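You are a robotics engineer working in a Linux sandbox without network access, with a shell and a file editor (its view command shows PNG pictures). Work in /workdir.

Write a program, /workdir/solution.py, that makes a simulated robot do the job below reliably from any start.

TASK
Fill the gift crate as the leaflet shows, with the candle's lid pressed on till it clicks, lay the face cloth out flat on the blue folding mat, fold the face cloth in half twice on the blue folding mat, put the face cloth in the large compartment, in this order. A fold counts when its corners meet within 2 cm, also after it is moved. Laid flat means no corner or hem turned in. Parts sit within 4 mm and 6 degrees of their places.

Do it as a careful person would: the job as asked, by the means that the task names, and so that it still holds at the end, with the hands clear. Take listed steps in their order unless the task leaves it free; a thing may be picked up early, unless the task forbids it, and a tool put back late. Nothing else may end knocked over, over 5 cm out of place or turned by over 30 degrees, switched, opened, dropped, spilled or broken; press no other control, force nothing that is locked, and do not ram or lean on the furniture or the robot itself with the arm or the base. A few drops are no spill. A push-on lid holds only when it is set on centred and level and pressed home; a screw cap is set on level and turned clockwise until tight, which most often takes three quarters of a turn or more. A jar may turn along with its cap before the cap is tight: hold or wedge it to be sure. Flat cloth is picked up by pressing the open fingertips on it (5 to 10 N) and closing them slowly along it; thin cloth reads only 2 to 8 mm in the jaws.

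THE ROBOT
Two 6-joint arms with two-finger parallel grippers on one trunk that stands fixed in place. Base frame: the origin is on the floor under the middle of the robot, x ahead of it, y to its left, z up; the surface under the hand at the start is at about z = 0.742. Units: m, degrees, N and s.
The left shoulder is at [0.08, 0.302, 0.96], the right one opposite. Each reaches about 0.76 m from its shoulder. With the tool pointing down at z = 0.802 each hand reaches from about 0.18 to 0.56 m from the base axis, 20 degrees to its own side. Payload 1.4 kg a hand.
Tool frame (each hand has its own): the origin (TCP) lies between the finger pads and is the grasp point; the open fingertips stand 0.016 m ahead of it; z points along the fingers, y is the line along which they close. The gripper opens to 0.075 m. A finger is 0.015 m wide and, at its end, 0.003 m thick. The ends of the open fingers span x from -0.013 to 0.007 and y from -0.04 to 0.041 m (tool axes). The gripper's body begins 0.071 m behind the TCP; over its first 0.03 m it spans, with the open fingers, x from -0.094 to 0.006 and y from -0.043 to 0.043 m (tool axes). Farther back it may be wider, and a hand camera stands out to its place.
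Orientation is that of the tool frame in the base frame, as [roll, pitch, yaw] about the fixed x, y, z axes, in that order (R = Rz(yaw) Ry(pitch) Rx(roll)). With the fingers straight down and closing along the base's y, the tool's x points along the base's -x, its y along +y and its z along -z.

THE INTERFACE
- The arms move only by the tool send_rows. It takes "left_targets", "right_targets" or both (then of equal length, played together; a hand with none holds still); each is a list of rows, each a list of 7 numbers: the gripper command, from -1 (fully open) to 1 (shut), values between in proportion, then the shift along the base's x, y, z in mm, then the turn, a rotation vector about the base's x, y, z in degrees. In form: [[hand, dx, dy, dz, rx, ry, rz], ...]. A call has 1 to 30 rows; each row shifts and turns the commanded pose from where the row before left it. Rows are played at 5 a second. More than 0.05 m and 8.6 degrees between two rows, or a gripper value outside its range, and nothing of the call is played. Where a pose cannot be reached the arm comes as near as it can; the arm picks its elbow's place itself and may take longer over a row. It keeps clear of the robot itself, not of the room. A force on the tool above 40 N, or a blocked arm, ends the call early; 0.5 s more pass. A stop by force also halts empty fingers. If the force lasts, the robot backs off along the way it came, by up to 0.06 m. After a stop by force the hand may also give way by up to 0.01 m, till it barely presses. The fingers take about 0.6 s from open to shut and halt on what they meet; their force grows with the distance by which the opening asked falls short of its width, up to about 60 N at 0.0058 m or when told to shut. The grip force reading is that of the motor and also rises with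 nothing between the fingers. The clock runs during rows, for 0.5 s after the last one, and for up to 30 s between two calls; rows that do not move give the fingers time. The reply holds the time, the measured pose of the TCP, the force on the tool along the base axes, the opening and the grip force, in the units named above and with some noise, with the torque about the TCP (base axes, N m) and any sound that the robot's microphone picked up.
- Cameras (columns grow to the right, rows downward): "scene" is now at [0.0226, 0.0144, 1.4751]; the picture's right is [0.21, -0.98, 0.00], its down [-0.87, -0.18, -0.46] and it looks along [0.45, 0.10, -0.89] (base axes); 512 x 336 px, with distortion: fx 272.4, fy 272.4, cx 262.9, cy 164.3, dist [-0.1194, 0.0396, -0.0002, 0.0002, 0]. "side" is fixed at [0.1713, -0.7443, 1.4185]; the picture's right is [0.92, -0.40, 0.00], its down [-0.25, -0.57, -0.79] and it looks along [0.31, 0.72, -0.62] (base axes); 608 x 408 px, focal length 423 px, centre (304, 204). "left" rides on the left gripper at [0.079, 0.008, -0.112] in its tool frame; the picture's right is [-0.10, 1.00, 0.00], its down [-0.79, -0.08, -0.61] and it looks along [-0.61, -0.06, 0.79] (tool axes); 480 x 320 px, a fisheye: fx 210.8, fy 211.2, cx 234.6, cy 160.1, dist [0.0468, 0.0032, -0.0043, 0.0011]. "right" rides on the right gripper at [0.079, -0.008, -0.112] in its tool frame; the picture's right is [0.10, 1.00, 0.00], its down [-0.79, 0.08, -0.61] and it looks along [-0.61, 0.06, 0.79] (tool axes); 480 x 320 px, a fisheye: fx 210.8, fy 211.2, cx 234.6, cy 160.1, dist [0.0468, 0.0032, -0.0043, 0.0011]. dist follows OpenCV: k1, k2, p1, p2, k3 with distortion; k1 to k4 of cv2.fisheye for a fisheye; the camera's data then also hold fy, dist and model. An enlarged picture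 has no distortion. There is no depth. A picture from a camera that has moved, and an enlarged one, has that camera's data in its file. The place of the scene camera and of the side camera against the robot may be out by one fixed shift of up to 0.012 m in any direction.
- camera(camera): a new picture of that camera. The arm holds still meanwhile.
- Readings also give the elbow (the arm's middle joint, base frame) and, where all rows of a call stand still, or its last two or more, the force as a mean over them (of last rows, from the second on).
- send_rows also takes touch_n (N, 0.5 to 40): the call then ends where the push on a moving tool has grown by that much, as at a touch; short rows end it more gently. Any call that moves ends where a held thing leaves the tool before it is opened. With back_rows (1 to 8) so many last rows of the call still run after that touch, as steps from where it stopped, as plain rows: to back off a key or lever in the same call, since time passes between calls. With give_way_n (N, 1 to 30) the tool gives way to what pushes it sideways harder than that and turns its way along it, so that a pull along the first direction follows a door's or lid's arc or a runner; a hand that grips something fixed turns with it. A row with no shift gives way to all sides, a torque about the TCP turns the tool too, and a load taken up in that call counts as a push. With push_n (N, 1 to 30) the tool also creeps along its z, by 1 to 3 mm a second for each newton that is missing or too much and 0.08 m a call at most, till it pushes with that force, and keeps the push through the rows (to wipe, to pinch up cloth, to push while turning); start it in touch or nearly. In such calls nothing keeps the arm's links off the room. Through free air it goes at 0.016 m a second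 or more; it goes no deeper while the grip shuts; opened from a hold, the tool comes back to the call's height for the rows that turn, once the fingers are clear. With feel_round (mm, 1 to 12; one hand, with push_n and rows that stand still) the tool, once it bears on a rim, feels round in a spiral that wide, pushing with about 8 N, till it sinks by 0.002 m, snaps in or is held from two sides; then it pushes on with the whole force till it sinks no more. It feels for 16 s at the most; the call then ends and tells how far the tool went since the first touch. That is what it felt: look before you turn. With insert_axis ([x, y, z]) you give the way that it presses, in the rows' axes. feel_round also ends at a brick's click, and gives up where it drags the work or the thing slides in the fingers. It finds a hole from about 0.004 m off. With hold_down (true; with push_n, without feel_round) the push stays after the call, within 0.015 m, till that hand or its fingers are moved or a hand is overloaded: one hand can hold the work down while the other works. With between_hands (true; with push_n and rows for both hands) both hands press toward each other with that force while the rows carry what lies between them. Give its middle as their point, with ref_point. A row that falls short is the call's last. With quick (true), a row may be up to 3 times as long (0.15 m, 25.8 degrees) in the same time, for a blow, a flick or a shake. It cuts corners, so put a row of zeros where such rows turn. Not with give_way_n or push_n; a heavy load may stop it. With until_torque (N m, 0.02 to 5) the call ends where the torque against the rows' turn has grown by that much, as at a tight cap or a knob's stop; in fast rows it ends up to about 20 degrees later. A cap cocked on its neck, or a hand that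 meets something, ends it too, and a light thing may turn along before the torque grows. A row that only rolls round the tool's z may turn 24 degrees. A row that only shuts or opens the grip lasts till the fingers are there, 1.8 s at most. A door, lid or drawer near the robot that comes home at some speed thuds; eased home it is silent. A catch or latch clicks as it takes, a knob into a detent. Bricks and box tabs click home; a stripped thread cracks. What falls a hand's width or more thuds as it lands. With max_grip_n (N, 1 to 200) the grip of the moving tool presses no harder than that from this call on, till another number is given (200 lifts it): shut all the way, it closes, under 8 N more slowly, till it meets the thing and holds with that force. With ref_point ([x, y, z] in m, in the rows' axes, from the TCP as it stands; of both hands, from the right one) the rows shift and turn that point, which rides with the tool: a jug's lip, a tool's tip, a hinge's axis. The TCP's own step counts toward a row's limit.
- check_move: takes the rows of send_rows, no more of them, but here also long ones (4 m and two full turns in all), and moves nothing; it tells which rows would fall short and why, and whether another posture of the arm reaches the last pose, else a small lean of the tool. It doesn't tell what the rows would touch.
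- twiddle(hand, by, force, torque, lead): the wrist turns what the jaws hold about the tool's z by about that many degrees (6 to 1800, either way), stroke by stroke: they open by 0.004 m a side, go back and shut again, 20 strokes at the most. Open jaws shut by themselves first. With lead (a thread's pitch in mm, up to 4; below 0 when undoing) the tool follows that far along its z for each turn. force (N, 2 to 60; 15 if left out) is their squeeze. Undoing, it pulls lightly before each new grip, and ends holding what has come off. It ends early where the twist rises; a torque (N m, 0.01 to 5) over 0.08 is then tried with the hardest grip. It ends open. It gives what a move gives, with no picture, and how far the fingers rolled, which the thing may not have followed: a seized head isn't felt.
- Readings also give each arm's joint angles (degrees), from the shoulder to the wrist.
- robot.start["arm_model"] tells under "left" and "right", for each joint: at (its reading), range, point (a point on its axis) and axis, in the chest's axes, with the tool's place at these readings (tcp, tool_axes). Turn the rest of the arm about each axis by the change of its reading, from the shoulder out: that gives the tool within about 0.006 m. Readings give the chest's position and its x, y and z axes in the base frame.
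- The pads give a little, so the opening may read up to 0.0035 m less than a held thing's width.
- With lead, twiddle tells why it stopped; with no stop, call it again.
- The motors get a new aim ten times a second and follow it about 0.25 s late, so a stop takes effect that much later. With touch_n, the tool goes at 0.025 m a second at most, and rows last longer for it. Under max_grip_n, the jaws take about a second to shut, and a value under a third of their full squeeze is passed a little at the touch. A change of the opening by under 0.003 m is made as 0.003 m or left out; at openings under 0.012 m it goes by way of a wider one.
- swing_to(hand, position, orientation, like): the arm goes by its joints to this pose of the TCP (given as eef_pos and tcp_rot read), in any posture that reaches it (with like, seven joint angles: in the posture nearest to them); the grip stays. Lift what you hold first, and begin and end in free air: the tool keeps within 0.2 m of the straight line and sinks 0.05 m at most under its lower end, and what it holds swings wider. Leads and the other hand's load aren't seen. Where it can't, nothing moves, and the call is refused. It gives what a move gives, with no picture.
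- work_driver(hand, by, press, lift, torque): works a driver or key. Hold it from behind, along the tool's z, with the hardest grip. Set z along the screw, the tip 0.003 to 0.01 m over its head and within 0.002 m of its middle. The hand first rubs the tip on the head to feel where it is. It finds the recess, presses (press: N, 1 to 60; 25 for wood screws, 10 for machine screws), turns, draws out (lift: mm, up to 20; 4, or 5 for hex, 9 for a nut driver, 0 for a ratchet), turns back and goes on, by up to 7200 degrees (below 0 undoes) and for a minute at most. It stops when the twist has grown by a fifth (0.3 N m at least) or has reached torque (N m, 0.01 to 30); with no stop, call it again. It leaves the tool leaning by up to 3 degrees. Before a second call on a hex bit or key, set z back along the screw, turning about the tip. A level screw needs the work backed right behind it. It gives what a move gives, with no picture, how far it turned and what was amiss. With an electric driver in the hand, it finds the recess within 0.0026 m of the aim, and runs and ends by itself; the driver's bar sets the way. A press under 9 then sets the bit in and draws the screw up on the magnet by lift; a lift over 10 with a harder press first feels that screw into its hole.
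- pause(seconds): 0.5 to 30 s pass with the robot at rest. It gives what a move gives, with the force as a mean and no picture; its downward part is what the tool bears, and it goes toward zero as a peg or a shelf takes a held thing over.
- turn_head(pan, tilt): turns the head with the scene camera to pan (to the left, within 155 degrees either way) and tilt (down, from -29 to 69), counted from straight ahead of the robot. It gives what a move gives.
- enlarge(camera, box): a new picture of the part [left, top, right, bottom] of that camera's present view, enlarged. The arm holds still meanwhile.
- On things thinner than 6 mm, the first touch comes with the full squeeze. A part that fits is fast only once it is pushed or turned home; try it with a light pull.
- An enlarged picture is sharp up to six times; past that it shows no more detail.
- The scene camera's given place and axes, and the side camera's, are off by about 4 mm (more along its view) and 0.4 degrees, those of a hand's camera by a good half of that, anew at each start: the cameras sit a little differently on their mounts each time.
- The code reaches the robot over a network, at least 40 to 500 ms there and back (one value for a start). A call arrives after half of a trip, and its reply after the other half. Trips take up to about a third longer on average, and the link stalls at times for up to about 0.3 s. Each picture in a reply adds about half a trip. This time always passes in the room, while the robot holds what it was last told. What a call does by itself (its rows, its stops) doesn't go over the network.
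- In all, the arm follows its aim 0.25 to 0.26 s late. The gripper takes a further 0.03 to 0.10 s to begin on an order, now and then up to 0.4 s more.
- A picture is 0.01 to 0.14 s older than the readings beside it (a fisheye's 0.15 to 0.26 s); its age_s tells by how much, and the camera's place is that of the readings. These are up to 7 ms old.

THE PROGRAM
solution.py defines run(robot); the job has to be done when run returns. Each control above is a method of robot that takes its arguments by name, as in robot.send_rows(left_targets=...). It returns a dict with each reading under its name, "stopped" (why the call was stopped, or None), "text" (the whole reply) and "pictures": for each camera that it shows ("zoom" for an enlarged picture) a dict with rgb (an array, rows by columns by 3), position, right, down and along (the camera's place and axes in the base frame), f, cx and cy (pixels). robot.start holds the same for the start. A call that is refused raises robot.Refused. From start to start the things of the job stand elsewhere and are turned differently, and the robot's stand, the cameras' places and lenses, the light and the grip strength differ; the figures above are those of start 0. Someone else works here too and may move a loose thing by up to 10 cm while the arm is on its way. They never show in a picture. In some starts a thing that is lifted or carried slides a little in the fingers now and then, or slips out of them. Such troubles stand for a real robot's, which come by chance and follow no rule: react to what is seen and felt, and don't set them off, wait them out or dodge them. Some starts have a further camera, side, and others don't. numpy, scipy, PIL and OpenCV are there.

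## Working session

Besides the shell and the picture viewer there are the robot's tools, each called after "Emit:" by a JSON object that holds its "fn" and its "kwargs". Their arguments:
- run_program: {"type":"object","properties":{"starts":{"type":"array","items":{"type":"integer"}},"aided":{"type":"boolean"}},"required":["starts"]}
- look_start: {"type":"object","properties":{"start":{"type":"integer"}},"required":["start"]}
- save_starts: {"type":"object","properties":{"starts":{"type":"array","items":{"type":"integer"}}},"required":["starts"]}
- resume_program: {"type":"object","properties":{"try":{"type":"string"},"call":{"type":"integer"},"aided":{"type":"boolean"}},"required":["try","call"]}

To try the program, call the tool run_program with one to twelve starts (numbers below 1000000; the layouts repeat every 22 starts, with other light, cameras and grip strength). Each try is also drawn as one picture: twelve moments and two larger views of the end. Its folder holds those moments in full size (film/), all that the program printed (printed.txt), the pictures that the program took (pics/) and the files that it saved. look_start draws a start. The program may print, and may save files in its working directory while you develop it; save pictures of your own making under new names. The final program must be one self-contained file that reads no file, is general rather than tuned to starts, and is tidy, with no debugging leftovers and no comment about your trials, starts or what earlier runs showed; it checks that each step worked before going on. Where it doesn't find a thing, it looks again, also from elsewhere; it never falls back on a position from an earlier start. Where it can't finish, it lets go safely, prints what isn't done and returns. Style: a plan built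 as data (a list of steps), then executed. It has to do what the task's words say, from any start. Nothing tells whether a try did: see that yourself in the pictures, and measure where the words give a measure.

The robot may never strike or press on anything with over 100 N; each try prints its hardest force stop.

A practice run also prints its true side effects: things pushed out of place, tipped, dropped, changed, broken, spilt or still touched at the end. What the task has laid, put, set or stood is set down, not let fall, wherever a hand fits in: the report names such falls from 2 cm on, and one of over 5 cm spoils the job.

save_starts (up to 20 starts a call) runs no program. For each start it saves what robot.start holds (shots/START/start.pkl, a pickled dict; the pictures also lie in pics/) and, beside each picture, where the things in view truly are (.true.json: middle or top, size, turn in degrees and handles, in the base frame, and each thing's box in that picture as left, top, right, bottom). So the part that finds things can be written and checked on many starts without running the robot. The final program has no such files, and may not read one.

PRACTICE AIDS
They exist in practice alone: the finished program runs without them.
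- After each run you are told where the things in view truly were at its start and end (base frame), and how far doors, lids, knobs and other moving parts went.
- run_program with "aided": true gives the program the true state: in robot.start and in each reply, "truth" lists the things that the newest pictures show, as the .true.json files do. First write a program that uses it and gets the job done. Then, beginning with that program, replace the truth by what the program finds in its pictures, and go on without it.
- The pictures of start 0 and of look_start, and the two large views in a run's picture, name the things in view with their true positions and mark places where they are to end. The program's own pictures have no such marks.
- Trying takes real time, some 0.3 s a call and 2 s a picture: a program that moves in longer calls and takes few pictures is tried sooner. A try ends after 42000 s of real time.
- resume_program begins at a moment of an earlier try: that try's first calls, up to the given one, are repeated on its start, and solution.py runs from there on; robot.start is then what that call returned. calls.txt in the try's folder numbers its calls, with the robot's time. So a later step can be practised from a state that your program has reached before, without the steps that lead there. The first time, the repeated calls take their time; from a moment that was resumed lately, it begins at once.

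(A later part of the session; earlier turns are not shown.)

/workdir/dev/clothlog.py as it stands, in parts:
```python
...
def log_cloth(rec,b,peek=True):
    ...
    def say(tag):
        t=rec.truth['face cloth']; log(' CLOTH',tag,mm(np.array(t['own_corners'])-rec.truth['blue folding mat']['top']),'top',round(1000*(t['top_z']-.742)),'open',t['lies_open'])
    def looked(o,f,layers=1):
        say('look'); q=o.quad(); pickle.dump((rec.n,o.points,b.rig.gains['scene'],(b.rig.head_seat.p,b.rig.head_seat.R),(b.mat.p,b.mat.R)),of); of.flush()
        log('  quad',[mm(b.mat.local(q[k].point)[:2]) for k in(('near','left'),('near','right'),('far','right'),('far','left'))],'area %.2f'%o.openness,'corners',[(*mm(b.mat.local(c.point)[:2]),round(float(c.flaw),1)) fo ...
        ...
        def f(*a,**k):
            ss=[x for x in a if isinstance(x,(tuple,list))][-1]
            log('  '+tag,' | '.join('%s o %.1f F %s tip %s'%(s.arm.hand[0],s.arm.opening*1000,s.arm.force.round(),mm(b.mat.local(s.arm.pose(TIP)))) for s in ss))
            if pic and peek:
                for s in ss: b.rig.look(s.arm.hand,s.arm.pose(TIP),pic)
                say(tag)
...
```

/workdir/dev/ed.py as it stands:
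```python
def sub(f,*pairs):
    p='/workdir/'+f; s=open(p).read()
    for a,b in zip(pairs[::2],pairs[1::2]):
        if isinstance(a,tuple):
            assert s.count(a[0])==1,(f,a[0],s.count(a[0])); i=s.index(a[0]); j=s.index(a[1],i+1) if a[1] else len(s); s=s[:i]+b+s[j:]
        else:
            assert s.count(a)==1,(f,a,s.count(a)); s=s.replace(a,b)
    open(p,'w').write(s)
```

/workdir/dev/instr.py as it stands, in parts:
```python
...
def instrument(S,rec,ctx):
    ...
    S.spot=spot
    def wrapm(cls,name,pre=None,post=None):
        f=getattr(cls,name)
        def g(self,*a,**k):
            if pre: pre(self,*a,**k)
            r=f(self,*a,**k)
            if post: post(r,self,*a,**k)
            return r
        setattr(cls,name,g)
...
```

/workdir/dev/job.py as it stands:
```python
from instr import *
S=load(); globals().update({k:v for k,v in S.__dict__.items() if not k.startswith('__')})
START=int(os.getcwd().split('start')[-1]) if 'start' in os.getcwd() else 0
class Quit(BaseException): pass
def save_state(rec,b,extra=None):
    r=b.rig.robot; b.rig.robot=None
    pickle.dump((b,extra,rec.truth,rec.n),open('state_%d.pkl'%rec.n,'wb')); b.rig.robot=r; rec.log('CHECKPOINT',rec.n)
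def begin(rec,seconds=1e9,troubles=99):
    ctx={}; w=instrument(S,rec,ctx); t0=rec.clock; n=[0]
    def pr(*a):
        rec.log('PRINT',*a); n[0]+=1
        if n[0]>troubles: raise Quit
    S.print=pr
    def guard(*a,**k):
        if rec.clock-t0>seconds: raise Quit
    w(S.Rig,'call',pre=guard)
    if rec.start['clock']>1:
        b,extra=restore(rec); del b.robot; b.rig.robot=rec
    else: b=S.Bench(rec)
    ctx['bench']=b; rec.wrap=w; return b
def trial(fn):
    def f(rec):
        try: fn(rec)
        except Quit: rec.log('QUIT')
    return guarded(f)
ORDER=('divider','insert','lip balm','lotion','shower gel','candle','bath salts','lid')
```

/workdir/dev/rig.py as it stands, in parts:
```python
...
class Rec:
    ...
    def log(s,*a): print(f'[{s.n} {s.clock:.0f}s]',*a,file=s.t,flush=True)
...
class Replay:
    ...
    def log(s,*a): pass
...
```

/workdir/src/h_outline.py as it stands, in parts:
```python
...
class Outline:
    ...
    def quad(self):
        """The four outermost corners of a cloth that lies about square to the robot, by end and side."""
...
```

```bash
cd /workdir && cp -r src src_017 && cd dev && python3 - <<'E'
from ed import sub
sub('dev/instr.py','''            if pre: pre(self,*a,**k)
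            r=f(self,*a,**k)
            if post: post(r,self,*a,**k)
''','''            safe(pre,self,*a,**k)
            r=f(self,*a,**k)
            safe(post,r,self,*a,**k)
''','''    def wrapm(cls''','''    def safe(hook,*a,**k):
        try: hook and hook(*a,**k)
        except Exception as e: log('HOOKERR',repr(e))
    def wrapm(cls''')
sub('dev/clothlog.py',"say('look'); q=o.quad()","o=f.outline; say('look'); q=o.quad()")
E
cd /workdir; cat dev/sum.sh dev/lg.sh; bash dev/sum.sh 017 'PRINT|QUIT|SLIDE' | cut -c1-230
```

```text
# sum.sh RUN [pattern]: one-screen digest of a batch
for d in /workdir/runs/$1_start*; do echo "== ${d##*start}: $(grep -E "${2:-PRINT|  ! |SLIDE|HOME|QUIT|Traceback|Error}" $d/log.txt | sed -E 's/HOME ([a-z ]+) \[.*/+\1/; s/(SLIDE [a-z]+).*/\1/; s/; the commanded pose is now the measured one//; s/send_rows//; s/ +/ /g' | cut -c1-130 | tr '\n' ' ')"; done
# lg.sh 014_23 from to [exclude]; of two fits of one part in one picture only the better is shown
awk -F'[][ ]' -v a=$2 -v b=$3 '$2>=a && $2<=b' /workdir/runs/${1/_/_start}/log.txt | grep -vE "${4:-NOTHING}" | sed -E 's/ +/ /g; s/\[ /[/g; s/ \]/]/g; s/([ [-])0\./\1./g; s/^\[([0-9]+) [0-9]+s\]/\1/; s/ lag \[[^]]*\]//; s/\.([] ])/\1/g; s/track //; s/moved //; s/guide //' | cut -c1-130
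== 105: 
== 44: 
== 48: 
== 49: [49 80s] PRINT insert: a hand was stopped on its way: stopped in row 30 (right hand): the held thing left the tool 
== 52: [222 327s] PRINT candle: the candle did not go in 
== 54: [44 65s] SLIDE insert [147 266s] PRINT shower gel: a hand was stopped on its way: stopped in row 9 (left hand): the held thing left the tool [159 283s] PRINT shower gel: the shower gel is no longer where it was [166 297s] P
== 63: [49 71s] PRINT insert: a hand was stopped on its way: stopped in row 4 (right hand): the held thing left the tool [215 357s] PRINT bath salts: a hand was stopped on its way: stopped in row 6 (right hand): the held thing lef
== 65: [47 56s] SLIDE insert [246 364s] PRINT candle: the candle did not go in 
== 79: [23 26s] SLIDE crate [29 41s] SLIDE crate [48 74s] PRINT divider: the hand did not get to the divider [56 89s] PRINT divider: the right hand was stopped: stopped in row 5 (right hand): the force on the tool passed its limit
== 82: [44 68s] SLIDE insert [252 479s] PRINT lid: the lid is no longer where it was [285 523s] PRINT lid: the lid is not to be seen [314 560s] PRINT lid: the lid is not to be seen [344 597s] PRINT lid: the lid is not to be seen [
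== 86: [110 144s] PRINT insert: a hand was stopped on its way: stopped in row 5 (right hand): the held thing left the tool [141 183s] PRINT insert: the insert is not to be seen [168 216s] PRINT insert: the insert is not to be seen
== 89: [49 87s] PRINT insert: a hand was stopped on its way: stopped in row 23 (right hand): the held thing left the tool [116 215s] PRINT lotion: the lotion is no longer where it was [127 231s] PRINT lotion: the lotion is no long
```

```bash
cd /workdir; for s in 54 63 79 82 86 89; do echo "== $s"; grep -E "PRINT|QUIT" runs/017_start$s/log.txt | sed -E 's/a hand was stopped on its way: stopped in row//' | cut -c1-150; done; bash dev/lg.sh 017_79 20 122 'spot|CHECK' | head -150
```

```text
== 54
[147 266s] PRINT shower gel:  9 (left hand): the held thing left the tool; the commanded pose is now the measured one
[159 283s] PRINT shower gel: the shower gel is no longer where it was
[166 297s] PRINT shower gel: the shower gel is no longer where it was
[173 311s] PRINT shower gel: the shower gel is no longer where it was
[180 324s] PRINT shower gel: the shower gel is no longer where it was
[187 338s] PRINT shower gel: the shower gel is no longer where it was
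[194 352s] PRINT shower gel: the shower gel is no longer where it was
[201 366s] PRINT shower gel: the shower gel is no longer where it was
[208 380s] PRINT shower gel: the shower gel is no longer where it was
[215 394s] PRINT shower gel: the shower gel is no longer where it was
[215 394s] QUIT
== 63
[49 71s] PRINT insert:  4 (right hand): the held thing left the tool; the commanded pose is now the measured one
[215 357s] PRINT bath salts:  6 (right hand): the held thing left the tool; the commanded pose is now the measured one
[400 698s] PRINT Could not press the lid on the candle till it clicks: the lid does not sit in its place
== 79
[48 74s] PRINT divider: the hand did not get to the divider
[56 89s] PRINT divider: the right hand was stopped: stopped in row 5 (right hand): the force on the tool passed its limit at 40 N (the readings are fr
[65 105s] PRINT divider: the hand did not get to the divider
[73 120s] PRINT divider: the hand did not get to the divider
[81 135s] PRINT divider: the hand did not get to the divider
[89 150s] PRINT divider: the hand did not get to the divider
[97 165s] PRINT divider: the hand did not get to the divider
[105 180s] PRINT divider: the hand did not get to the divider
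[113 195s] PRINT divider: the right hand was stopped: stopped in row 5 (right hand): the force on the tool passed its limit at 40 N (the readings are 
[122 210s] PRINT divider: the hand did not get to the divider
[122 210s] QUIT
== 82
[252 479s] PRINT lid: the lid is no longer where it was
[285 523s] PRINT lid: the lid is not to be seen
[314 560s] PRINT lid: the lid is not to be seen
[344 597s] PRINT lid: the lid is not to be seen
[372 633s] PRINT lid: the lid is not to be seen
[400 670s] PRINT lid: the lid is not to be seen
[430 707s] PRINT lid: the lid is not to be seen
[459 744s] PRINT lid: the lid is not to be seen
[487 781s] PRINT lid: the lid is not to be seen
[515 817s] PRINT lid: the lid is not to be seen
[515 817s] QUIT
== 86
[110 144s] PRINT insert:  5 (right hand): the held thing left the tool; the commanded pose is now the measured one
[141 183s] PRINT insert: the insert is not to be seen
[168 216s] PRINT insert: the insert is not to be seen
[195 249s] PRINT insert: the insert is not to be seen
[222 281s] PRINT insert: the insert is not to be seen
[249 314s] PRINT insert: the insert is not to be seen
[276 347s] PRINT insert: the insert is not to be seen
[303 380s] PRINT insert: the insert is not to be seen
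[330 412s] PRINT insert: the insert is not to be seen
[357 445s] PRINT insert: the insert is not to be seen
[357 445s] QUIT
== 89
[49 87s] PRINT insert:  23 (right hand): the held thing left the tool; the commanded pose is now the measured one
[116 215s] PRINT lotion: the lotion is no longer where it was
[127 231s] PRINT lotion: the lotion is no longer where it was
[160 298s] PRINT lotion:  9 (right hand): the held thing left the tool; the commanded pose is now the measured one
[272 517s] PRINT bath salts:  9 (right hand): the held thing left the tool; the commanded pose is now the measured one
23 PACK divider
23 SLIDE crate right [-108 .5 30] [.17 -.04 -.98] [-40  ] to [.486 -.385 .739] 0
24 travel r [.418 -.384 .816] m 46.3 o .0
25 crate q .89 [.8 -.9 .8] .3° err [1.6 -1.1 -.3] yaw .1 lean .3/0
26 r z .7841 off [-1.7 .7 -1] [-.1 .4 -.3] F [-2 - ] o .0
27 r z .8191 off [1.7 1 -] [.4 -.6 .1] F [  -2] o .0
27 FIND crate
29 crate q .92 [12.6 - -.2] .0° err [.3 -.3 -1.2] yaw .1 lean .0/0
29 SLIDE crate right [-107.6 .4 30] [.21 -.05 -.98] [-10  ] to [.488 -.385 .739] 0
30 travel r [.39 -.384 .816] m 53.1 o .0
31 crate q .92 [1.6 -1.7 1.5] .4° err [1.9 -1.9 .3] yaw .0 lean .4/0
32 r z .7847 off [-.8 .4 -.8] [.2 .2 -.1] F [- - 1] o .0
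33 r z .8197 off [3.3 .5 .3] [.3 -.5 .1] F [-  -1] o .0
33 FIND crate
35 crate q .93 [8.6 -.2 -.1] .0° err [.9 -.4 -1.3] yaw .1 lean .0/0
35 PICK divider right hd -5 tilt 20 -> hd 120 tilt 20 tip [-35.2  34] w .006 final False
36 travel r [.481 -.567 .828] m 23.2 o .0281
37 divider q .90 [.2 -2.1 .3] .2° err [.2 -2.4 -.2] yaw .6 lean .1/0
38 r z .7934 off [-1.5 .2 -.4] [.2 .2 .1] F [-2 1 1] o .0281
39 grip {'right': (0.0, .0052, 34.7)}
39 SET_DOWN
40 travel r [.436 -.103 .809] m 23.2 o .0052
41 divider q .75 [-.7 .2 -.1] .5° err [ .9 .6] yaw -.0 lean .3/0
41 divider q .75 [-.7 .2 -.1] .5° err [ .9 .6] yaw -.0 lean .3/0
42 divider q .79 [.9 -.6 -.4] .5° err [1 .4 .2] yaw .1 lean .6/0
42 divider q .79 [1 -.6 -.5] .5° err [1 .4 .1] yaw .1 lean .6/0
43 r z .7885 off [-1.4 -.8 -.5] [-.3 .1 .1] F [  5] o .0052
43 LET_GO
44 grip {'right': (0.0212, .0213, .0)}
45 r z .8179 off [1.5  .6] [.3 -.5 -.3] F [ -1 -2] o .0213
45 PICK divider right hd 120 tilt -40 -> hd 90 tilt -40 tip [-61.6  34] w .006 final True
46 travel r [.44 -.113 .832] m 21.3 o .0273
47 divider q .85 [-3.5 3.4 ] .3° err [-3 3.5 -1.1] yaw .3 lean .5/0
48 r z .7843 off [1.4 -4 19.4] [-2.7 -1 .7] F [-2  27] o .0273
48 PRINT divider: the hand did not get to the divider
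48 FREE_HANDS
50 FIND crate
52 crate q .93 [.1 -.1 -.1] .0° err [1 -.5 -1.4] yaw .1 lean .0/0
52 FIND divider
53 divider q .83 [4.1 -3.4 -.7] .0° err [1.1 .2 -1.7] yaw .3 lean .5/0
53 PICK divider right hd 120 tilt -40 -> hd 90 tilt -40 tip [-61.6  34] w .006 final True
54 travel r [.44 -.113 .832] m 20.8 o .0273
55 divider q .82 [-4.7 2.6 .1] .5° err [-3.6 2.7 -1.6] yaw -.0 lean .8/0
56 ! send_rows stopped in row 5 (right hand): the force on the tool passed its limit at 40 N (the readings are from after the stop
56 PRINT divider: the right hand was stopped: stopped in row 5 (right hand): the force on the tool passed its limit at 40 N (the r
56 FREE_HANDS
59 FIND crate
61 crate q .94 [ - -] .0° err [1.1 -.6 -1.5] yaw .1 lean .0/0
61 FIND divider
62 divider q .63 [4.7 -2.7 -.4] .3° err [1.1 .1 -2] yaw .3 lean .8/0
62 PICK divider right hd 120 tilt -40 -> hd 90 tilt -40 tip [-61.6  34] w .006 final True
63 travel r [.441 -.113 .831] m 20.4 o .0273
64 divider q .75 [-3.9 2.7 -.1] .1° err [-2.8 2.7 -2.1] yaw .3 lean 1.0/0
65 r z .7832 off [1.4 -3.2 19.2] [-2.2 -.6 .5] F [-3 1 27] o .0273
65 PRINT divider: the hand did not get to the divider
65 FREE_HANDS
67 FIND crate
69 crate q .94 [  ] .0° err [1.1 -.6 -1.5] yaw .1 lean .0/0
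69 FIND divider
70 divider q .64 [4.2 -2.9 -.1] .0° err [.5 -.2 -2.2] yaw .3 lean 1.0/0
70 PICK divider right hd 120 tilt -40 -> hd 90 tilt -40 tip [-61.6  34] w .006 final True
71 travel r [.441 -.114 .831] m 20.2 o .0273
72 divider q .78 [-3.2 3.1 .4] .4° err [-2.7 2.9 -1.8] yaw -.2 lean 1.1/0
73 r z .7835 off [.1 -2.7 18.4] [-2.3 -.2 .4] F [-1  27] o .0273
73 PRINT divider: the hand did not get to the divider
73 FREE_HANDS
75 FIND crate
77 crate q .93 [-  ] .0° err [1.1 -.5 -1.5] yaw .1 lean .0/0
77 FIND divider
78 divider q .64 [3.4 -3.3 -.1] .4° err [.6 -.3 -1.9] yaw .3 lean 1.1/0
78 PICK divider right hd 120 tilt -40 -> hd 90 tilt -40 tip [-61.6  34] w .006 final True
79 travel r [.441 -.114 .831] m 20.1 o .0273
80 divider q .81 [-3.8 2.5 -.1] .2° err [-3.2 2.1 -2] yaw .3 lean 1.2/0
81 r z .7833 off [1.4 -3.2 19.8] [-2.8 -.7 .6] F [-3 1 27] o .0273
81 PRINT divider: the hand did not get to the divider
81 FREE_HANDS
83 FIND crate
85 crate q .94 [- - -] .0° err [1.1 -.6 -1.5] yaw .1 lean .0/0
85 FIND divider
86 divider q .63 [4.2 -2.7 -] .0° err [1 .5 -2] yaw .3 lean 1.2/0
86 PICK divider right hd 120 tilt -40 -> hd 90 tilt -40 tip [-61.6  34] w .006 final True
87 travel r [.442 -.114 .831] m 19.8 o .0273
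88 divider q .77 [-3.9 2.9 ] .1° err [-2.9 3.4 -2] yaw .3 lean 1.3/0
89 r z .7833 off [.5 -3.4 19] [-2.4 -.6 .3] F [-1 -1 27] o .0273
89 PRINT divider: the hand did not get to the divider
89 FREE_HANDS
91 FIND crate
93 crate q .93 [-  ] .0° err [1 -.5 -1.4] yaw .1 lean .0/0
93 FIND divider
94 divider q .63 [4.3 -3 -] .1° err [.4 .4 -2] yaw .3 lean 1.3/0
94 PICK divider right hd 120 tilt -40 -> hd 90 tilt -40 tip [-61.6  34] w .006 final True
95 travel r [.442 -.114 .831] m 19.8 o .0273
96 divider q .78 [-3.6 2.9 -.3] .3° err [-3.2 3.3 -2.3] yaw .2 lean 1.5/0
97 r z .7830 off [.3 -3.8 18] [-1.9 -.3 .3] F [-1  28] o .0273
97 PRINT divider: the hand did not get to the divider
97 FREE_HANDS
99 FIND crate
101 crate q .93 [ - -] .0° err [1.1 -.6 -1.5] yaw .1 lean .0/0
101 FIND divider
102 divider q .63 [4 -3.1 -.1] .1° err [.8 .2 -2.3] yaw .3 lean 1.5/0
102 PICK divider right hd 120 tilt -40 -> hd 90 tilt -40 tip [-61.6  34] w .006 final True
103 travel r [.442 -.114 .831] m 19.5 o .0273
104 divider q .77 [-3.6 2.9 .3] .3° err [-2.8 3.2 -2] yaw .1 lean 1.4/0
105 r z .7832 off [.6 -4.2 19.9] [-2.8 -.8 .7] F [-2 2 29] o .0273
105 PRINT divider: the hand did not get to the divider
105 FREE_HANDS
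107 FIND crate
109 crate q .93 [ - -] .0° err [1.1 -.6 -1.5] yaw .1 lean .0/0
109 FIND divider
110 divider q .63 [4.3 -3.2 -.2] .2° err [.5 -.1 -2.3] yaw .3 lean 1.4/0
110 PICK divider right hd 120 tilt -40 -> hd 90 tilt -40 tip [-61.6  34] w .006 final True
111 travel r [.443 -.114 .831] m 19.7 o .0273
112 divider q .80 [-4 2.5 -.2] .2° err [-3.5 2.5 -2.4] yaw .4 lean 1.6/0
113 ! send_rows stopped in row 5 (right hand): the force on the tool passed its limit at 40 N (the readings are from after the sto
113 PRINT divider: the right hand was stopped: stopped in row 5 (right hand): the force on the tool passed its limit at 40 N (the 
113 FREE_HANDS
116 FIND crate
118 crate q .94 [-  ] .0° err [1 -.5 -1.4] yaw .1 lean .0/0
118 FIND divider
119 divider q .61 [3.8 -2.5 -] .1° err [.3 - -2.5] yaw .3 lean 1.6/0
119 PICK divider right hd 120 tilt -40 -> hd 90 tilt -40 tip [-61.6  34] w .006 final True
120 travel r [.443 -.114 .831] m 19.5 o .0273
121 divider q .73 [-3 3.3 .3] .6° err [-2.7 3.3 -2.1] yaw -.3 lean 1.5/0
122 r z .7831 off [.7 -3.4 19.9] [-2.9 -.7 .6] F [-2  28] o .0273
122 PRINT divider: the hand did not get to the divider
122 QUIT
122 END wall 634 cpu 13
```

View /workdir/runs/017_start79/film.png

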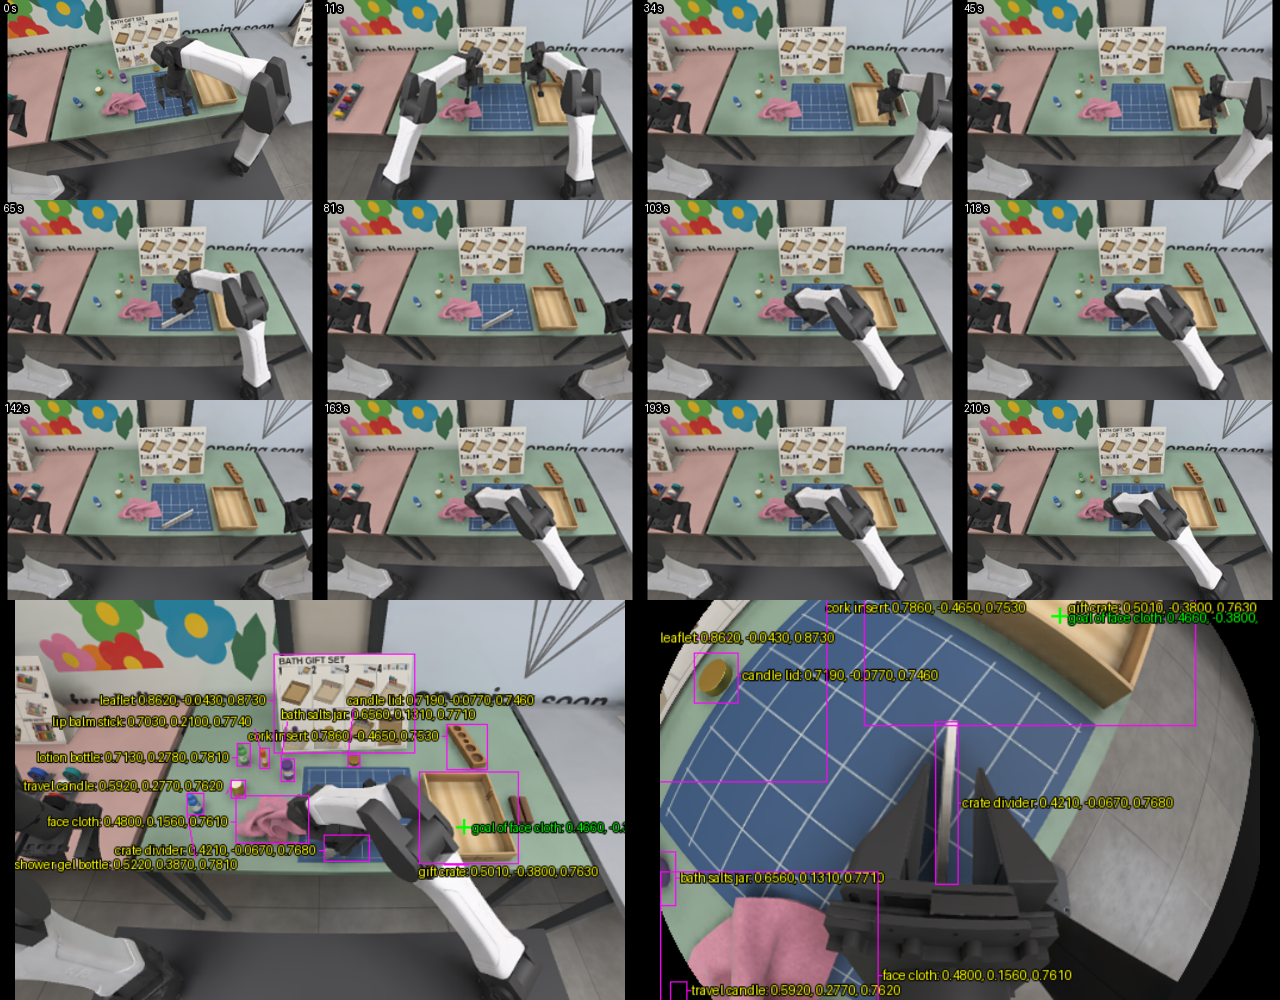

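```bash
cd /workdir; bash dev/lg.sh 017_86 23 116 'spot|CHECK|grip \{|travel| q \.' | head -90
```

```text
23 PACK divider
23 PICK divider right hd -21 tilt -0 -> hd 90 tilt 0 tip [-39  34] w .006 final True
25 divider q .82 [-2.3 -3.1 -1] .5° err [-2.2 -2.8 -1.3] yaw .0 lean .1/0
26 r z .7923 off [-.3 -.4 -.7] [-.1  -.1] F [ 1 1] o .0282
27 SEAT
29 divider q .64 [.6 .3 -.3] .2° err [.1 -.4 -2] yaw -.4 lean 5.2/5
29 divider q .64 [.6 .3 -.3] .2° err [.1 -.4 -2] yaw -.4 lean 5.2/5
29 crate q .92 [-1.2 -1.7 -1.3] .3° err [-.8 -1.5 -2] yaw .2 lean .2/0
30 crate q .88 [2.6 1.3 ] .1° err [1.8 -.2 -2] yaw .0 lean .2/0
30 divider q .81 [- -.6 -.6] .4° err [.1 -1 -2.6] yaw -.6 lean 5.1/5
30 divider q .80 [- -.6 -.6] .4° err [.1 -1 -2.6] yaw -.6 lean 5.1/5
30 rel [.8 1.6 66.6] lean 5.3 yaw -.8
31 r z .8424 off [-.6 -.8 -1.5] [ .1 ] F [-4 -2 -] o .0053
32 divider q .62 [.1 .7 -.1] .2° err [.5 -1.5 -2.5] yaw .4 lean 4.9/5
32 divider q .62 [.1 .7 -.1] .2° err [.5 -1.5 -2.5] yaw .4 lean 4.9/5
32 crate q .92 [1.3 -.4 .2] .1° err [.6 -1.9 -1.8] yaw .2 lean .3/0
33 crate q .93 [1.3 1.8 ] .2° err [1.9 -.1 -1.8] yaw .0 lean .3/0
33 divider q .80 [ -.5 -] .2° err [.6 -2 -2.5] yaw .2 lean 4.9/5
33 divider q .80 [ -.5 -] .2° err [.6 -2 -2.5] yaw .2 lean 4.9/5
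33 rel [-2.1 1 51.5] lean 5.2 yaw .1
34 r z .8427 off [-.9 .5 -.5] [-.2 .1 .2] F [-3 -1 -1] o .0053
35 divider q .61 [- .5 -.1] .2° err [.3 -1.3 -2.7] yaw .5 lean 4.4/5
35 divider q .61 [- .5 -.1] .2° err [.3 -1.3 -2.7] yaw .5 lean 4.4/5
35 crate q .93 [-.9 -.1 -.3] .1° err [-.4 -1.9 -2.1] yaw .3 lean .4/0
36 crate q .93 [2.6 1.8 ] .3° err [2.2 -.2 -2.1] yaw .0 lean .4/0
36 divider q .83 [- -.7 ] .3° err [.3 -2 -2.7] yaw .3 lean 4.4/5
36 divider q .84 [- -.7 ] .3° err [.3 -2 -2.7] yaw .3 lean 4.4/5
36 rel [-.4 .7 52.7] lean 4.7 yaw .0
37 r z .8164 off [-2.2 -.6 11.7] [-.7 -.2 -.5] F [-2 3 18] o .0053
38 divider q .63 [-.1 .4 -.2] .5° err [.7 -4.4 -8] yaw .0 lean 2.1/1
38 divider q .63 [-.1 .4 -.2] .5° err [.7 -4.4 -8] yaw .0 lean 2.1/1
38 crate q .91 [.3 -2.2 -2.6] .4° err [-.1 -4.1 -4.7] yaw -.1 lean .5/0
39 crate q .75 [4.2 3.6 ] .1° err [4.1 -.5 -4.7] yaw -.0 lean .5/0
39 divider q .79 [-.2 .4 1.9] 1.3° err [.6 -3.9 -6.1] yaw -.6 lean 1.0/1
39 divider q .79 [-.2 .4 1.9] 1.3° err [.5 -3.9 -6] yaw -.6 lean 1.0/1
39 rel [-2.4 -1 38.8] lean .4 yaw -.5
40 r z .8389 off [-.2 - -1] [  -.2] F [ 1 -1] o .0053
41 divider q .59 [.2 .5 -.2] .6° err [-.1 -1.8 -3] yaw .3 lean .8/1
41 divider q .59 [.2 .5 -.2] .6° err [-.1 -1.8 -3] yaw .3 lean .8/1
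41 crate q .91 [-.8 1.5 2.8] .3° err [-.9 -2.6 -1.9] yaw .2 lean .6/0
42 crate q .86 [3.2 2.5 -] .3° err [2.3 -.1 -1.9] yaw -.1 lean .6/0
42 divider q .83 [-.1 -.7 -.2] .4° err [-.2 -2.5 -3.2] yaw -.0 lean .6/1
42 divider q .83 [-.1 -.7 -.2] .4° err [-.2 -2.5 -3.2] yaw -.0 lean .6/1
42 rel [-.5 -2 46.1] lean .6 yaw -.2
43 r z .8421 off [- -.6 -1.8] [-.1 .1 ] F [4 1 -1] o .0053
44 divider q .61 [.2 .7 -.1] .3° err [.7 -1.2 -3.1] yaw .5 lean 4.4/5
44 divider q .61 [.2 .7 -.1] .3° err [.7 -1.2 -3.1] yaw .5 lean 4.4/5
44 crate q .92 [1 .6 -.2] .1° err [.1 -1.9 -2.1] yaw .1 lean .5/0
45 crate q .91 [2.2 1.8 ] .2° err [2.3 -.1 -2.1] yaw -.1 lean .5/0
45 divider q .82 [ -.5 .2] .3° err [.7 -1.7 -2.9] yaw .4 lean 4.6/5
45 divider q .82 [ -.5 .2] .3° err [.7 -1.7 -2.9] yaw .4 lean 4.6/5
45 rel [-1.5 .2 51.5] lean 5.0 yaw .2
46 r z .8420 off [-.3 .6 -] [-.1 .1 .2] F [-2 -1 -1] o .0053
47 divider q .62 [- .6 -.1] .2° err [.2 -.7 -3.2] yaw .4 lean 4.5/5
47 divider q .62 [- .6 -.1] .2° err [.2 -.7 -3.2] yaw .4 lean 4.5/5
47 crate q .93 [-.4 -.1 .1] .1° err [-.3 -2 -2] yaw .3 lean .5/0
48 crate q .91 [2.7 1.9 ] .3° err [2.3 -.1 -2] yaw -.0 lean .5/0
48 divider q .80 [ -.7 -.1] .2° err [.2 -1.3 -3.3] yaw .3 lean 4.6/5
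48 divider q .80 [ -.7 -.1] .2° err [.2 -1.4 -3.3] yaw .3 lean 4.6/5
48 rel [-.5 1.5 53.1] lean 5.0 yaw .0
49 r z .8162 off [-2.1 -.9 11.7] [-.5 - -.3] F [ 3 17] o .0053
50 divider q .60 [.2 .5 -.1] .2° err [.5 -4.1 -7.5] yaw .0 lean 2.0/1
50 divider q .60 [.2 .5 -.1] .2° err [.5 -4.1 -7.5] yaw .0 lean 2.0/1
50 crate q .90 [.1 -2.1 -2.2] .4° err [-.3 -4.1 -4.2] yaw -.1 lean .6/0
51 crate q .81 [4 3.6 ] .0° err [3.8 -.5 -4.2] yaw -.1 lean .6/0
51 divider q .80 [-.3  1.6] 1.1° err [.2 -4.1 -5.8] yaw -.5 lean 1.1/1
51 divider q .80 [-.3  1.7] 1.1° err [.2 -4.1 -5.8] yaw -.5 lean 1.1/1
51 rel [-2.6 -1.2 38.7] lean .5 yaw -.4
52 r z .8391 off [-1.1 -.2 -.5] [.2  ] F [1  -1] o .0053
53 divider q .61 [.2 .6 -.2] .5° err [-.1 -1.5 -3.3] yaw .2 lean .8/1
53 divider q .61 [.2 .6 -.2] .5° err [-.1 -1.5 -3.3] yaw .2 lean .8/1
53 crate q .92 [-.3 1.4 2.2] .3° err [-.6 -2.7 -2] yaw .2 lean .7/0
54 crate q .82 [3 2.6 -] .3° err [2.5 -.2 -2] yaw -.1 lean .7/0
54 divider q .83 [-.1 -.6 ] .3° err [-.2 -2.1 -3.3] yaw .0 lean .6/1
54 divider q .83 [-.1 -.7 -] .3° err [-.1 -2.2 -3.3] yaw .0 lean .6/1
54 rel [-1.8 -1.5 47.2] lean .6 yaw -.2
55 r z .8417 off [.1 -.6 -.8] [-.2 .1 .2] F [4 1 -1] o .0053
56 divider q .61 [ .7 -.1] .3° err [.3 -.5 -3.5] yaw -.3 lean 4.4/5
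56 divider q .61 [ .7 -.1] .3° err [.3 -.5 -3.5] yaw -.3 lean 4.4/5
56 crate q .92 [.9 .7 -.1] .1° err [.3 -2.1 -2.1] yaw .2 lean .6/0
57 crate q .92 [2.1 1.9 ] .2° err [2.4 -.2 -2.1] yaw -.1 lean .6/0
57 divider q .82 [ -.8 .1] .2° err [.3 -1.3 -3.4] yaw -.4 lean 4.5/5
57 divider q .82 [ -.8 .1] .2° err [.3 -1.3 -3.5] yaw -.4 lean 4.5/5
57 rel [-1.1 -1.3 52.1] lean 4.9 yaw .5
58 r z .8417 off [-1 .1 .1] [.1  -.2] F [-4 -1 -] o .0053
59 divider q .59 [- .8 -.1] .1° err [.2 -1.3 -3.1] yaw .1 lean 4.6/5
59 divider q .59 [- .8 -.1] .1° err [.2 -1.3 -3.1] yaw .1 lean 4.6/5
59 crate q .92 [-.6 -.1 .1] .1° err [-.3 -2.2 -2] yaw .3 lean .6/0
60 crate q .92 [2.7 1.9 ] .3° err [2.4 -.3 -2] yaw -.0 lean .6/0
60 divider q .82 [-.1 -.7 ] .2° err [.2 -2 -3] yaw -.1 lean 4.5/5
```

```bash
cd /workdir; grep -n "PACK" runs/017_start82/log.txt | tail -2; bash dev/lg.sh 017_82 228 260 'spot|CHECK|grip \{' | head -70
```

```text
345:[190 362s] PACK bath salts
407:[221 418s] PACK lid
228 l z .7556 off [.7 -.7 2.7] [-.4 -.2 .1] F [-3 4 9] o .0378
228 LET_GO
230 l z .7794 off [1.9 -1.8 1.5] [-.5 -.3 -] F [- - -2] o .0538
230 PICK lid right hd 40 tilt 25 -> hd -60 tilt 25 tip [.8  4] w .039200000000000006 final True
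231 travel r [.363 -.065 .793] m 57.2 o .0544
232 lid q .82 [2.7 .8 1.9] .6° err [-.5 2 4.5] lean .5/0
233 r z .7645 off [-1.1 .9 -2.2] [- .2 .1] F [-2 -1 2] o .0544
234 SEAT
235 travel r [.573 -.445 .842] m 31.6 o .0378
236 lid q .84 [ - -.7] 1.2° err [-.9 .1 .2] lean 12.5/12
236 lid q .84 [ - -.7] 1.2° err [-.9  .2] lean 12.5/12
236 candle q .79 [.3 -2.5 .6] .1° err [.4 -1.7 -] lean .3/0
236 rel [-5 1.7 27.5] lean 12.8 
237 r z .8307 off [-2.9 .7 -1.7] [.3 .2 -.1] F [-4 1 1] o .0378
238 lid q .81 [  -] .2° err [-.8 .4 -.4] lean 11.7/11
238 lid q .81 [  -] .2° err [-.8 .4 -.4] lean 11.7/11
238 candle q .71 [-.6 .4 -.8] .2° err [-.2 -1.3 -.8] lean .1/0
238 rel [-5.4 -.2 15.6] lean 11.8 
239 r z .8300 off [-5 1.1 -4] [.4 .7 -.1] F [-1  1] o .0378
240 lid q .79 [-.1  .1] .1° err [-.8 -.4 .8] lean 11.2/11
240 lid q .78 [-  .1] .1° err [-.8 -.4 .8] lean 11.2/11
240 candle q .59 [1 -1.3 .5] .1° err [.9 -2.6 -.2] lean .2/0
240 candle q .60 [5.2 -7.4 ] .4° err [5 -8.8 -.7] lean .4/0
240 rel [-13.7 7.4 12.8] lean 11.6 
241 r z .8299 off [-3.3 .8 -2.5] [.2 .1 .3] F [-5 1 -] o .0378
243 lid q .90 [-.1  ] .1° err [-1.5 .3 .3] lean 11.6/11
243 lid q .90 [-.1  ] .1° err [-1.5 .3 .3] lean 11.6/11
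243 candle q .56 [-1.4 2.1 .3] .0° err [3.7 -6.7 -.4] lean .4/0
243 candle q .56 [-1.7 2.5 ] .5° err [3.3 -6.3 -.7] lean .6/0
243 rel [-4.9 -2.1 13.9] lean 12.0 
244 r z .8161 off [-1.4 -2.6 1.4] [-.4 -.2 .4] F [-6 1 5] o .0378
245 lid q .84 [  -.5] 5.6° err [-1.2 .8 -1.4] lean 5.2/8
245 lid q .84 [-.1 .1 -.1] 6.8° err [-1.3 .9 -1.1] lean 6.4/8
246 r z .8129 off [-1.7 -2.5 4.6] [-.1 .1 -] F [4  5] o .0378
247 lid q .86 [-.2 .2 .4] 1.4° err [-1.5  -1] lean 1.4/3
247 lid q .87 [-.3 .5 .6] 1.7° err [-1.7 .4 -.8] lean 1.6/3
247 LET_GO
249 r z .8379 off [-.8 -.2 -1.9] [.3 -.2 -.1] F [1  -1] o .0538
249 PRESS
250 travel r [.577 -.458 .857] m 16.2 o .0
252 lid q .27 [2.6 -5.3 -1.1] .0° err [.1 -3.3 7] lean 1.4/52
252 PRINT lid: the lid is no longer where it was
252 FREE_HANDS
255 FIND crate
257 crate q .89 [.3 -.1 -.3] .0° err [1  -.8] yaw -.0 lean .0/0
257 FIND lid
258 lid q .17 [-2.1 1.7 -.3] .0° err [-4.7 3.8 7.7] lean 1.4/52
```

```bash
cd /workdir; cat > dev/att.py <<'E'
"""att.py RUN: per start and part: picks / hover alignments / entries / seconds"""
import sys,glob,re
for d in sorted(glob.glob('/workdir/runs/%s_start*'%sys.argv[1])):
    out=[];cur=None
    for l in open(d+'/log.txt'):
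        m=re.match(r'\[(\d+) (\d+)s\] +(\S+) ?(.*)',l)
        if not m: continue
        t=int(m[2])
        if m[3]=='PACK': cur=dict(n=m[4][:4],t=t,p=0,e=0,pr=0,z=None,seat=0); out.append(cur)
        if m[3] in('SPREAD',): cur=None
        if cur is None: continue
        cur['T']=t-cur['t']
        if m[3]=='PICK': cur['p']+=1; cur['seat']=0
        if m[3]=='SEAT': cur['seat']=1; cur['z']=None
        if m[3] in('LET_GO','PRINT'): cur['seat']=0
        if m[3]=='PRESS': cur['pr']+=1
        if m[3]=='guide' and cur['seat']:
            z=float(re.search(r'z (\S+)',m[4])[1])
            if cur['z'] is None: cur['z']=z; cur['low']=0
            low=z<cur['z']-.008
            if low and not cur['low']: cur['e']+=1
            cur['low']=low
    print(d.split('start')[1].rjust(4),' '.join('%s p%d e%d%s %ds'%(c['n'],c['p'],c['e'],' P%d'%c['pr'] if c['pr'] else '',c['T']) for c in out))
E
python3 dev/att.py 017; for s in 44 48 49 52 63 65 89 105; do echo "== $s"; awk '/PACK lid/{f=1} f' runs/017_start$s/log.txt | awk '/SEAT/{g=1} /LET_GO/{g=0} g' | grep -E 'guide|candle' | sed -E 's/ +/ /g; s/\[ /[/g; s/ \]/]/g; s/([ [-])0\./\1./g; s/^\[([0-9]+) [0-9]+s\]/\1/; s/\.([] ])/\1/g; s/track //; s/moved //; s/guide //; s/ lean.*//; s/\] \[[^]]*\] F/] F/; s/ o .*//' | tr '\n' ';' | cut -c1-700; echo; done
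```

```text
 105 divi p1 e1 31s inse p2 e4 58s lip  p2 e1 46s loti p2 e1 44s show p2 e1 47s cand p2 e1 45s bath p2 e1 41s lid p2 e1 P1 51s
  44 divi p1 e1 35s inse p1 e1 25s lip  p2 e1 47s loti p2 e1 47s show p2 e1 45s cand p2 e1 49s bath p2 e6 98s lid p1 e1 P1 40s
  48 divi p1 e1 38s inse p2 e4 87s lip  p2 e1 52s loti p2 e1 51s show p2 e1 50s cand p2 e1 56s bath p2 e1 50s lid p2 e1 P1 61s
  49 divi p1 e1 36s inse p2 e1 57s lip  p1 e1 33s loti p2 e3 66s show p2 e3 70s cand p1 e1 34s bath p2 e3 66s lid p2 e1 P1 56s
  52 divi p1 e1 33s inse p2 e1 41s lip  p2 e1 47s loti p2 e1 44s show p2 e1 48s cand p3 e8 140s bath p2 e1 44s lid p2 e1 P1 54s
  54 divi p1 e1 36s inse p2 e1 67s lip  p2 e2 62s loti p2 e1 57s show p10 e0 143s
  63 divi p1 e1 32s inse p3 e1 75s lip  p2 e1 50s loti p2 e1 46s show p2 e1 46s cand p2 e1 52s bath p4 e1 86s lid p0 e0 288s lid p2 e1 P1 104s
  65 divi p1 e1 32s inse p2 e1 62s lip  p2 e1 47s loti p2 e1 47s show p2 e1 48s cand p3 e7 148s bath p2 e1 40s lid p2 e2 P1 67s
  79 divi p11 e0 184s
  82 divi p1 e1 37s inse p2 e1 78s lip  p2 e1 53s loti p2 e1 54s show p2 e1 55s cand p2 e1 54s bath p2 e1 56s lid p2 e1 P1 399s
  86 divi p1 e4 75s inse p2 e1 341s
  89 divi p1 e1 38s inse p2 e1 63s lip  p2 e1 56s loti p8 e1 181s show p2 e1 59s cand p2 e1 52s bath p4 e1 103s lid p2 e1 P1 65s
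== 44
249 candle q .86 [-.2 -1.3 -.9] .4° err [-.8 -.9 -2.5];250 r z .8255 off [-.9 -.1 -.9] F [-1 - 1];251 candle q .79 [-1 -.5 -.7] .2° err [-1.8 -1.4 -3.2];252 r z .8112 off [-.8 -1.3 .1] F [-3 1 ];254 r z .8083 off [.1 .2 1.7] F [-4 - 4];

== 48
255 candle q .87 [-.6 -1.8 2.2] .1° err [-.8 -1.1 .4];256 r z .8298 off [-1 .3 -1.8] F [  1];257 candle q .77 [- .6 -] .0° err [-.9 -.5 .3];258 r z .8162 off [-1 -.3 -.7] F [-4 - ];260 r z .8126 off [-.4 .6 .1] F [-2 1 6];

== 49
255 candle q .81 [1.8 -2 2.7] .1° err [1.4 -1.7 2.1];256 r z .8335 off [.2 .4 1.2] F [  1];257 candle q .80 [-.1 .3 -.5] .2° err [1.3 -1.4 1.5];258 r z .8192 off [.9 1.4 -.1] F [-4 1 ];260 r z .8158 off [1.2 .5 .7] F [1 - 8];

== 52
298 candle q .88 [.1 -1.7 2.7] .3° err [.1 -1.4 1.4];299 r z .8343 off [1.7 -.2 1.3] F [-3 1 1];300 candle q .88 [-.9 .3 -.1] .1° err [-.8 -1.1 1.3];301 r z .8341 off [1.8 -.4 1.5] F [1 1 -2];302 candle q .83 [1.6 .3 ] .1° err [.7 -.8 1.3];303 r z .8340 off [2.1 -1 1.8] F [-4 1 -];304 candle q .88 [-1.5 -.1 -.1] .1° err [-.8 -.9 1.2];305 r z .8199 off [-.4 -.9 .6] F [-4  -];307 r z .8166 off [.5 -.5 1.8] F [-2 - 4];

== 63
440 candle q .82 [-.1 -.9 1.8] .3° err [-.9 -.6 1.2];441 r z .8301 off [.3 -.6 1.2] F [ 1 1];442 candle q .77 [-.4 -1 .2] .1° err [-1.3 -1.6 1.4];443 r z .8166 off [-1.2 .2 .8] F [-4 2 ];445 r z .8129 off [-.3 .3 2.2] F [- -2 8];

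== 65
316 candle q .84 [2.6 -2.9 1.6] .3° err [1.6 -2.7 1];317 r z .8353 off [-.3 -.5 2.5] F [-4  ];318 candle q .87 [-1.4 .7 -.7] .1° err [.2 -2 .3];319 r z .8346 off [1.5 .2 1] F [3 -1 -];320 candle q .86 [1.1 .5 .3] .0° err [1.2 -1.5 .6];321 r z .8209 off [7.8 -2.1 4.2] F [-5 1 1];323 r z .8368 off [-1 .4 -1.3] F [ - -2];324 candle q .54 [3.2 2.4 .6] .0° err [8.5 .9 3.2];324 candle q .63 [4.3 1 -1.4] 2.1° err [9.6 -.5 1.2];325 r z .8330 off [2.4 -.9 2.4] F [4 - -1];327 candle q .20 [-1.4 -1 -.1] .0° err [8.1 -1.5 1.1];327 candle q .85 [-8 -1.8 .1] 2.7° err [1.6 -2.3 1.3];328 r z .8336 off [-.5 .5 .5] F [-4 1 -];329 candle q .82 [-1.6 .9 -.5] .1° err [- -1.4 .8];330 r z .8190 off [3.4 - 2.8] F [

== 89
323 candle q .78 [2.2 -2 2.6] .1° err [1.2 -1.4 2.7];324 r z .8304 off [.2 .8 .7] F [-2  ];325 candle q .82 [-1.1 .9 -.7] .2° err [.1 -.6 2];326 r z .8159 off [.1 - -.1] F [-5 1 -];328 r z .8124 off [-.1 -.7 1.6] F [- 1 5];

== 105
259 candle q .85 [.9 -2.7 .4] .2° err [-.9 -1.5 1.3];260 r z .8316 off [.2 -.2 .2] F [-1 1 1];261 candle q .75 [-.4 .2 -.4] .1° err [-1.3 -1.3 .9];262 r z .8169 off [.4 - 1.4] F [-4 -1 -];264 r z .8135 off [.3 .6 1.8] F [2 - 8];
```

```bash
cd /workdir; cat dev/rig.py | head -70; tail -6 runs/017_start82/lags.txt; grep -E "^ *(23[5-9]|24[0-6]) " runs/017_start82/calls.txt | cut -c1-200
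```

```text
"""dev helpers: load src as one module, record calls, replay them"""
import os
for k in('OMP_NUM_THREADS','OPENBLAS_NUM_THREADS'): os.environ[k]='1'
import glob,sys,types,pickle,time,traceback,numpy as np,cv2
np.set_printoptions(precision=4,suppress=True,linewidth=200)
def load(src='/workdir/src'):
    m=types.ModuleType('sol'); sys.modules['sol']=m
    for f in sorted(glob.glob(src+'/*.py')): exec(compile(open(f).read(),f,'exec'),m.__dict__)
    return m
def pack(r):
    r=dict(r); r['pictures']={k:{**p,'rgb':cv2.imencode('.png',p['rgb'],[cv2.IMWRITE_PNG_COMPRESSION,1])[1]} for k,p in r['pictures'].items()}; return r
def unpack(r):
    r=dict(r); r['pictures']={k:{**p,'rgb':cv2.imdecode(p['rgb'],1)} for k,p in r['pictures'].items()}; return r
class Rec:
    def __init__(s,robot):
        s.r=robot; s.start=robot.start; s.Refused=robot.Refused; s.n=0; s.clock=s.start.get('clock',0); s.truth={}
        s.f=open('calls.pkl','wb'); s.t=open('log.txt','w'); s.t0=time.time(); s._save('start',{},s.start)
    def _save(s,name,k,r):
        for t in r.get('truth',[]): s.truth[t['name']]=t
        pickle.dump((name,k,{**pack(r),'n':s.n}),s.f); s.f.flush()
    def log(s,*a): print(f'[{s.n} {s.clock:.0f}s]',*a,file=s.t,flush=True)
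    def __getattr__(s,name):
        if name.startswith('__'): raise AttributeError(name)
        def f(**k):
            r=getattr(s.r,name)(**k); s.n+=1; s.clock=r.get('clock',s.clock); s._save(name,k,r)
            extra=[l for l in r['text'].split('\n') if not l.startswith(('left_','right_','clock','chest','head','left joints','right joints','taken','stops so far','stopped in')) and 'times; it' not in l]
            if r['stopped'] or extra: s.log('  !',name,r['stopped'],extra)
            return r
        return f
def calls(d):
    f=open(d+'/calls.pkl','rb'); o=[]
    while True:
        try: o.append(pickle.load(f))
        except Exception: return o
def guarded(fn):
    def run(robot):
        rec=Rec(robot)
        try: fn(rec)
        except Exception: rec.log(traceback.format_exc()); print('EXC',traceback.format_exc()[-200:])
        rec.log('END wall %.0f cpu %.0f'%(time.time()-rec.t0,time.process_time()))
    return run

class Replay:
    """stands in for Rec, answering from a recording"""
    def __init__(s,d):
        s.C=calls(d); s.n=0; s.truth={}; s.start=s._get(); s.Refused=RuntimeError; s.clock=0
    def _get(s):
        r=unpack(s.C[s.n][2])
        for t in r.get('truth',[]): s.truth[t['name']]=t
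        return r
    def log(s,*a): pass
    def __getattr__(s,name):
        if name.startswith('__'): raise AttributeError(name)
        def f(**k):
            s.n+=1; assert s.C[s.n][0]==name,(s.n,name,s.C[s.n][0]); return s._get()
        return f
def checkpoint(rec,g,extra,name=None):
    r=g.robot; g.robot=None
    pickle.dump((g,extra,rec.truth,rec.n),open(name or 'state_%d.pkl'%rec.n,'wb')); g.robot=r; rec.log('CHECKPOINT',rec.n)
def restore(rec):
    """finds the checkpoint whose readings match robot.start"""
    best=None
    for f in glob.glob('/workdir/runs/*/state_*.pkl'):
        d=os.path.dirname(f); n=int(f.split('_')[-1][:-4])
        try: t=[float(l.split()[1]) for l in open(d+'/calls.txt') if l.split()[0]==str(n)][0]
        except Exception: continue
        if d.split('start')[-1]!=os.getcwd().split('start')[-1]: continue
        e=abs(t-rec.start['clock'])
        if best is None or e<best[0]: best=(e,f)
    g,extra,truth,n=pickle.load(open(best[1],'rb')); g.robot=rec; rec.n=n; rec.truth={**truth,**rec.truth}; rec.log('restored',best)
r 1 1 1 -1 1 1 -0.411 0.162 -0.059 -0.634 0.057 -0.027 -0.099 0.422 -0.121 -0.573 0.291 0.332 -1.5 1.0 -1.5
r -1 1 1 -1 1 1 -0.067 0.761 -1.043 -0.039 0.648 0.392 -0.203 0.379 -0.106 -0.588 0.248 0.289 -2.0 0.3 -1.2
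r -1 1 -1 1 -1 1 -0.085 0.747 -1.098 0.803 -0.237 0.148 -0.169 0.422 -0.22 0.578 -0.451 0.315 -2.9 0.7 -1.7
r 1 1 1 1 1 1 -0.056 0.695 -1.231 0.653 0.458 0.121 -0.142 0.465 -0.149 0.621 0.291 0.273 -5.0 1.1 -4.0
r -1 1 -1 1 1 -1 -0.062 1.057 -1.825 1.565 0.638 -0.45 -0.148 0.508 -0.263 0.629 0.333 -0.685 -3.3 0.8 -2.5
r -1 -1 1 1 -1 1 -0.048 0.441 -1.761 1.282 -0.349 0.605 -0.126 -0.238 -0.192 0.672 -0.408 0.235 -3.4 0.7 -1.6
235 456.0 s send_rows
236 456.3 s enlarge
237 458.2 s send_rows
238 458.6 s enlarge
239 460.4 s send_rows
240 460.8 s enlarge
241 462.7 s send_rows
242 464.2 s pause
243 464.6 s enlarge
244 468.3 s send_rows
245 468.7 s enlarge
246 470.8 s send_rows
```

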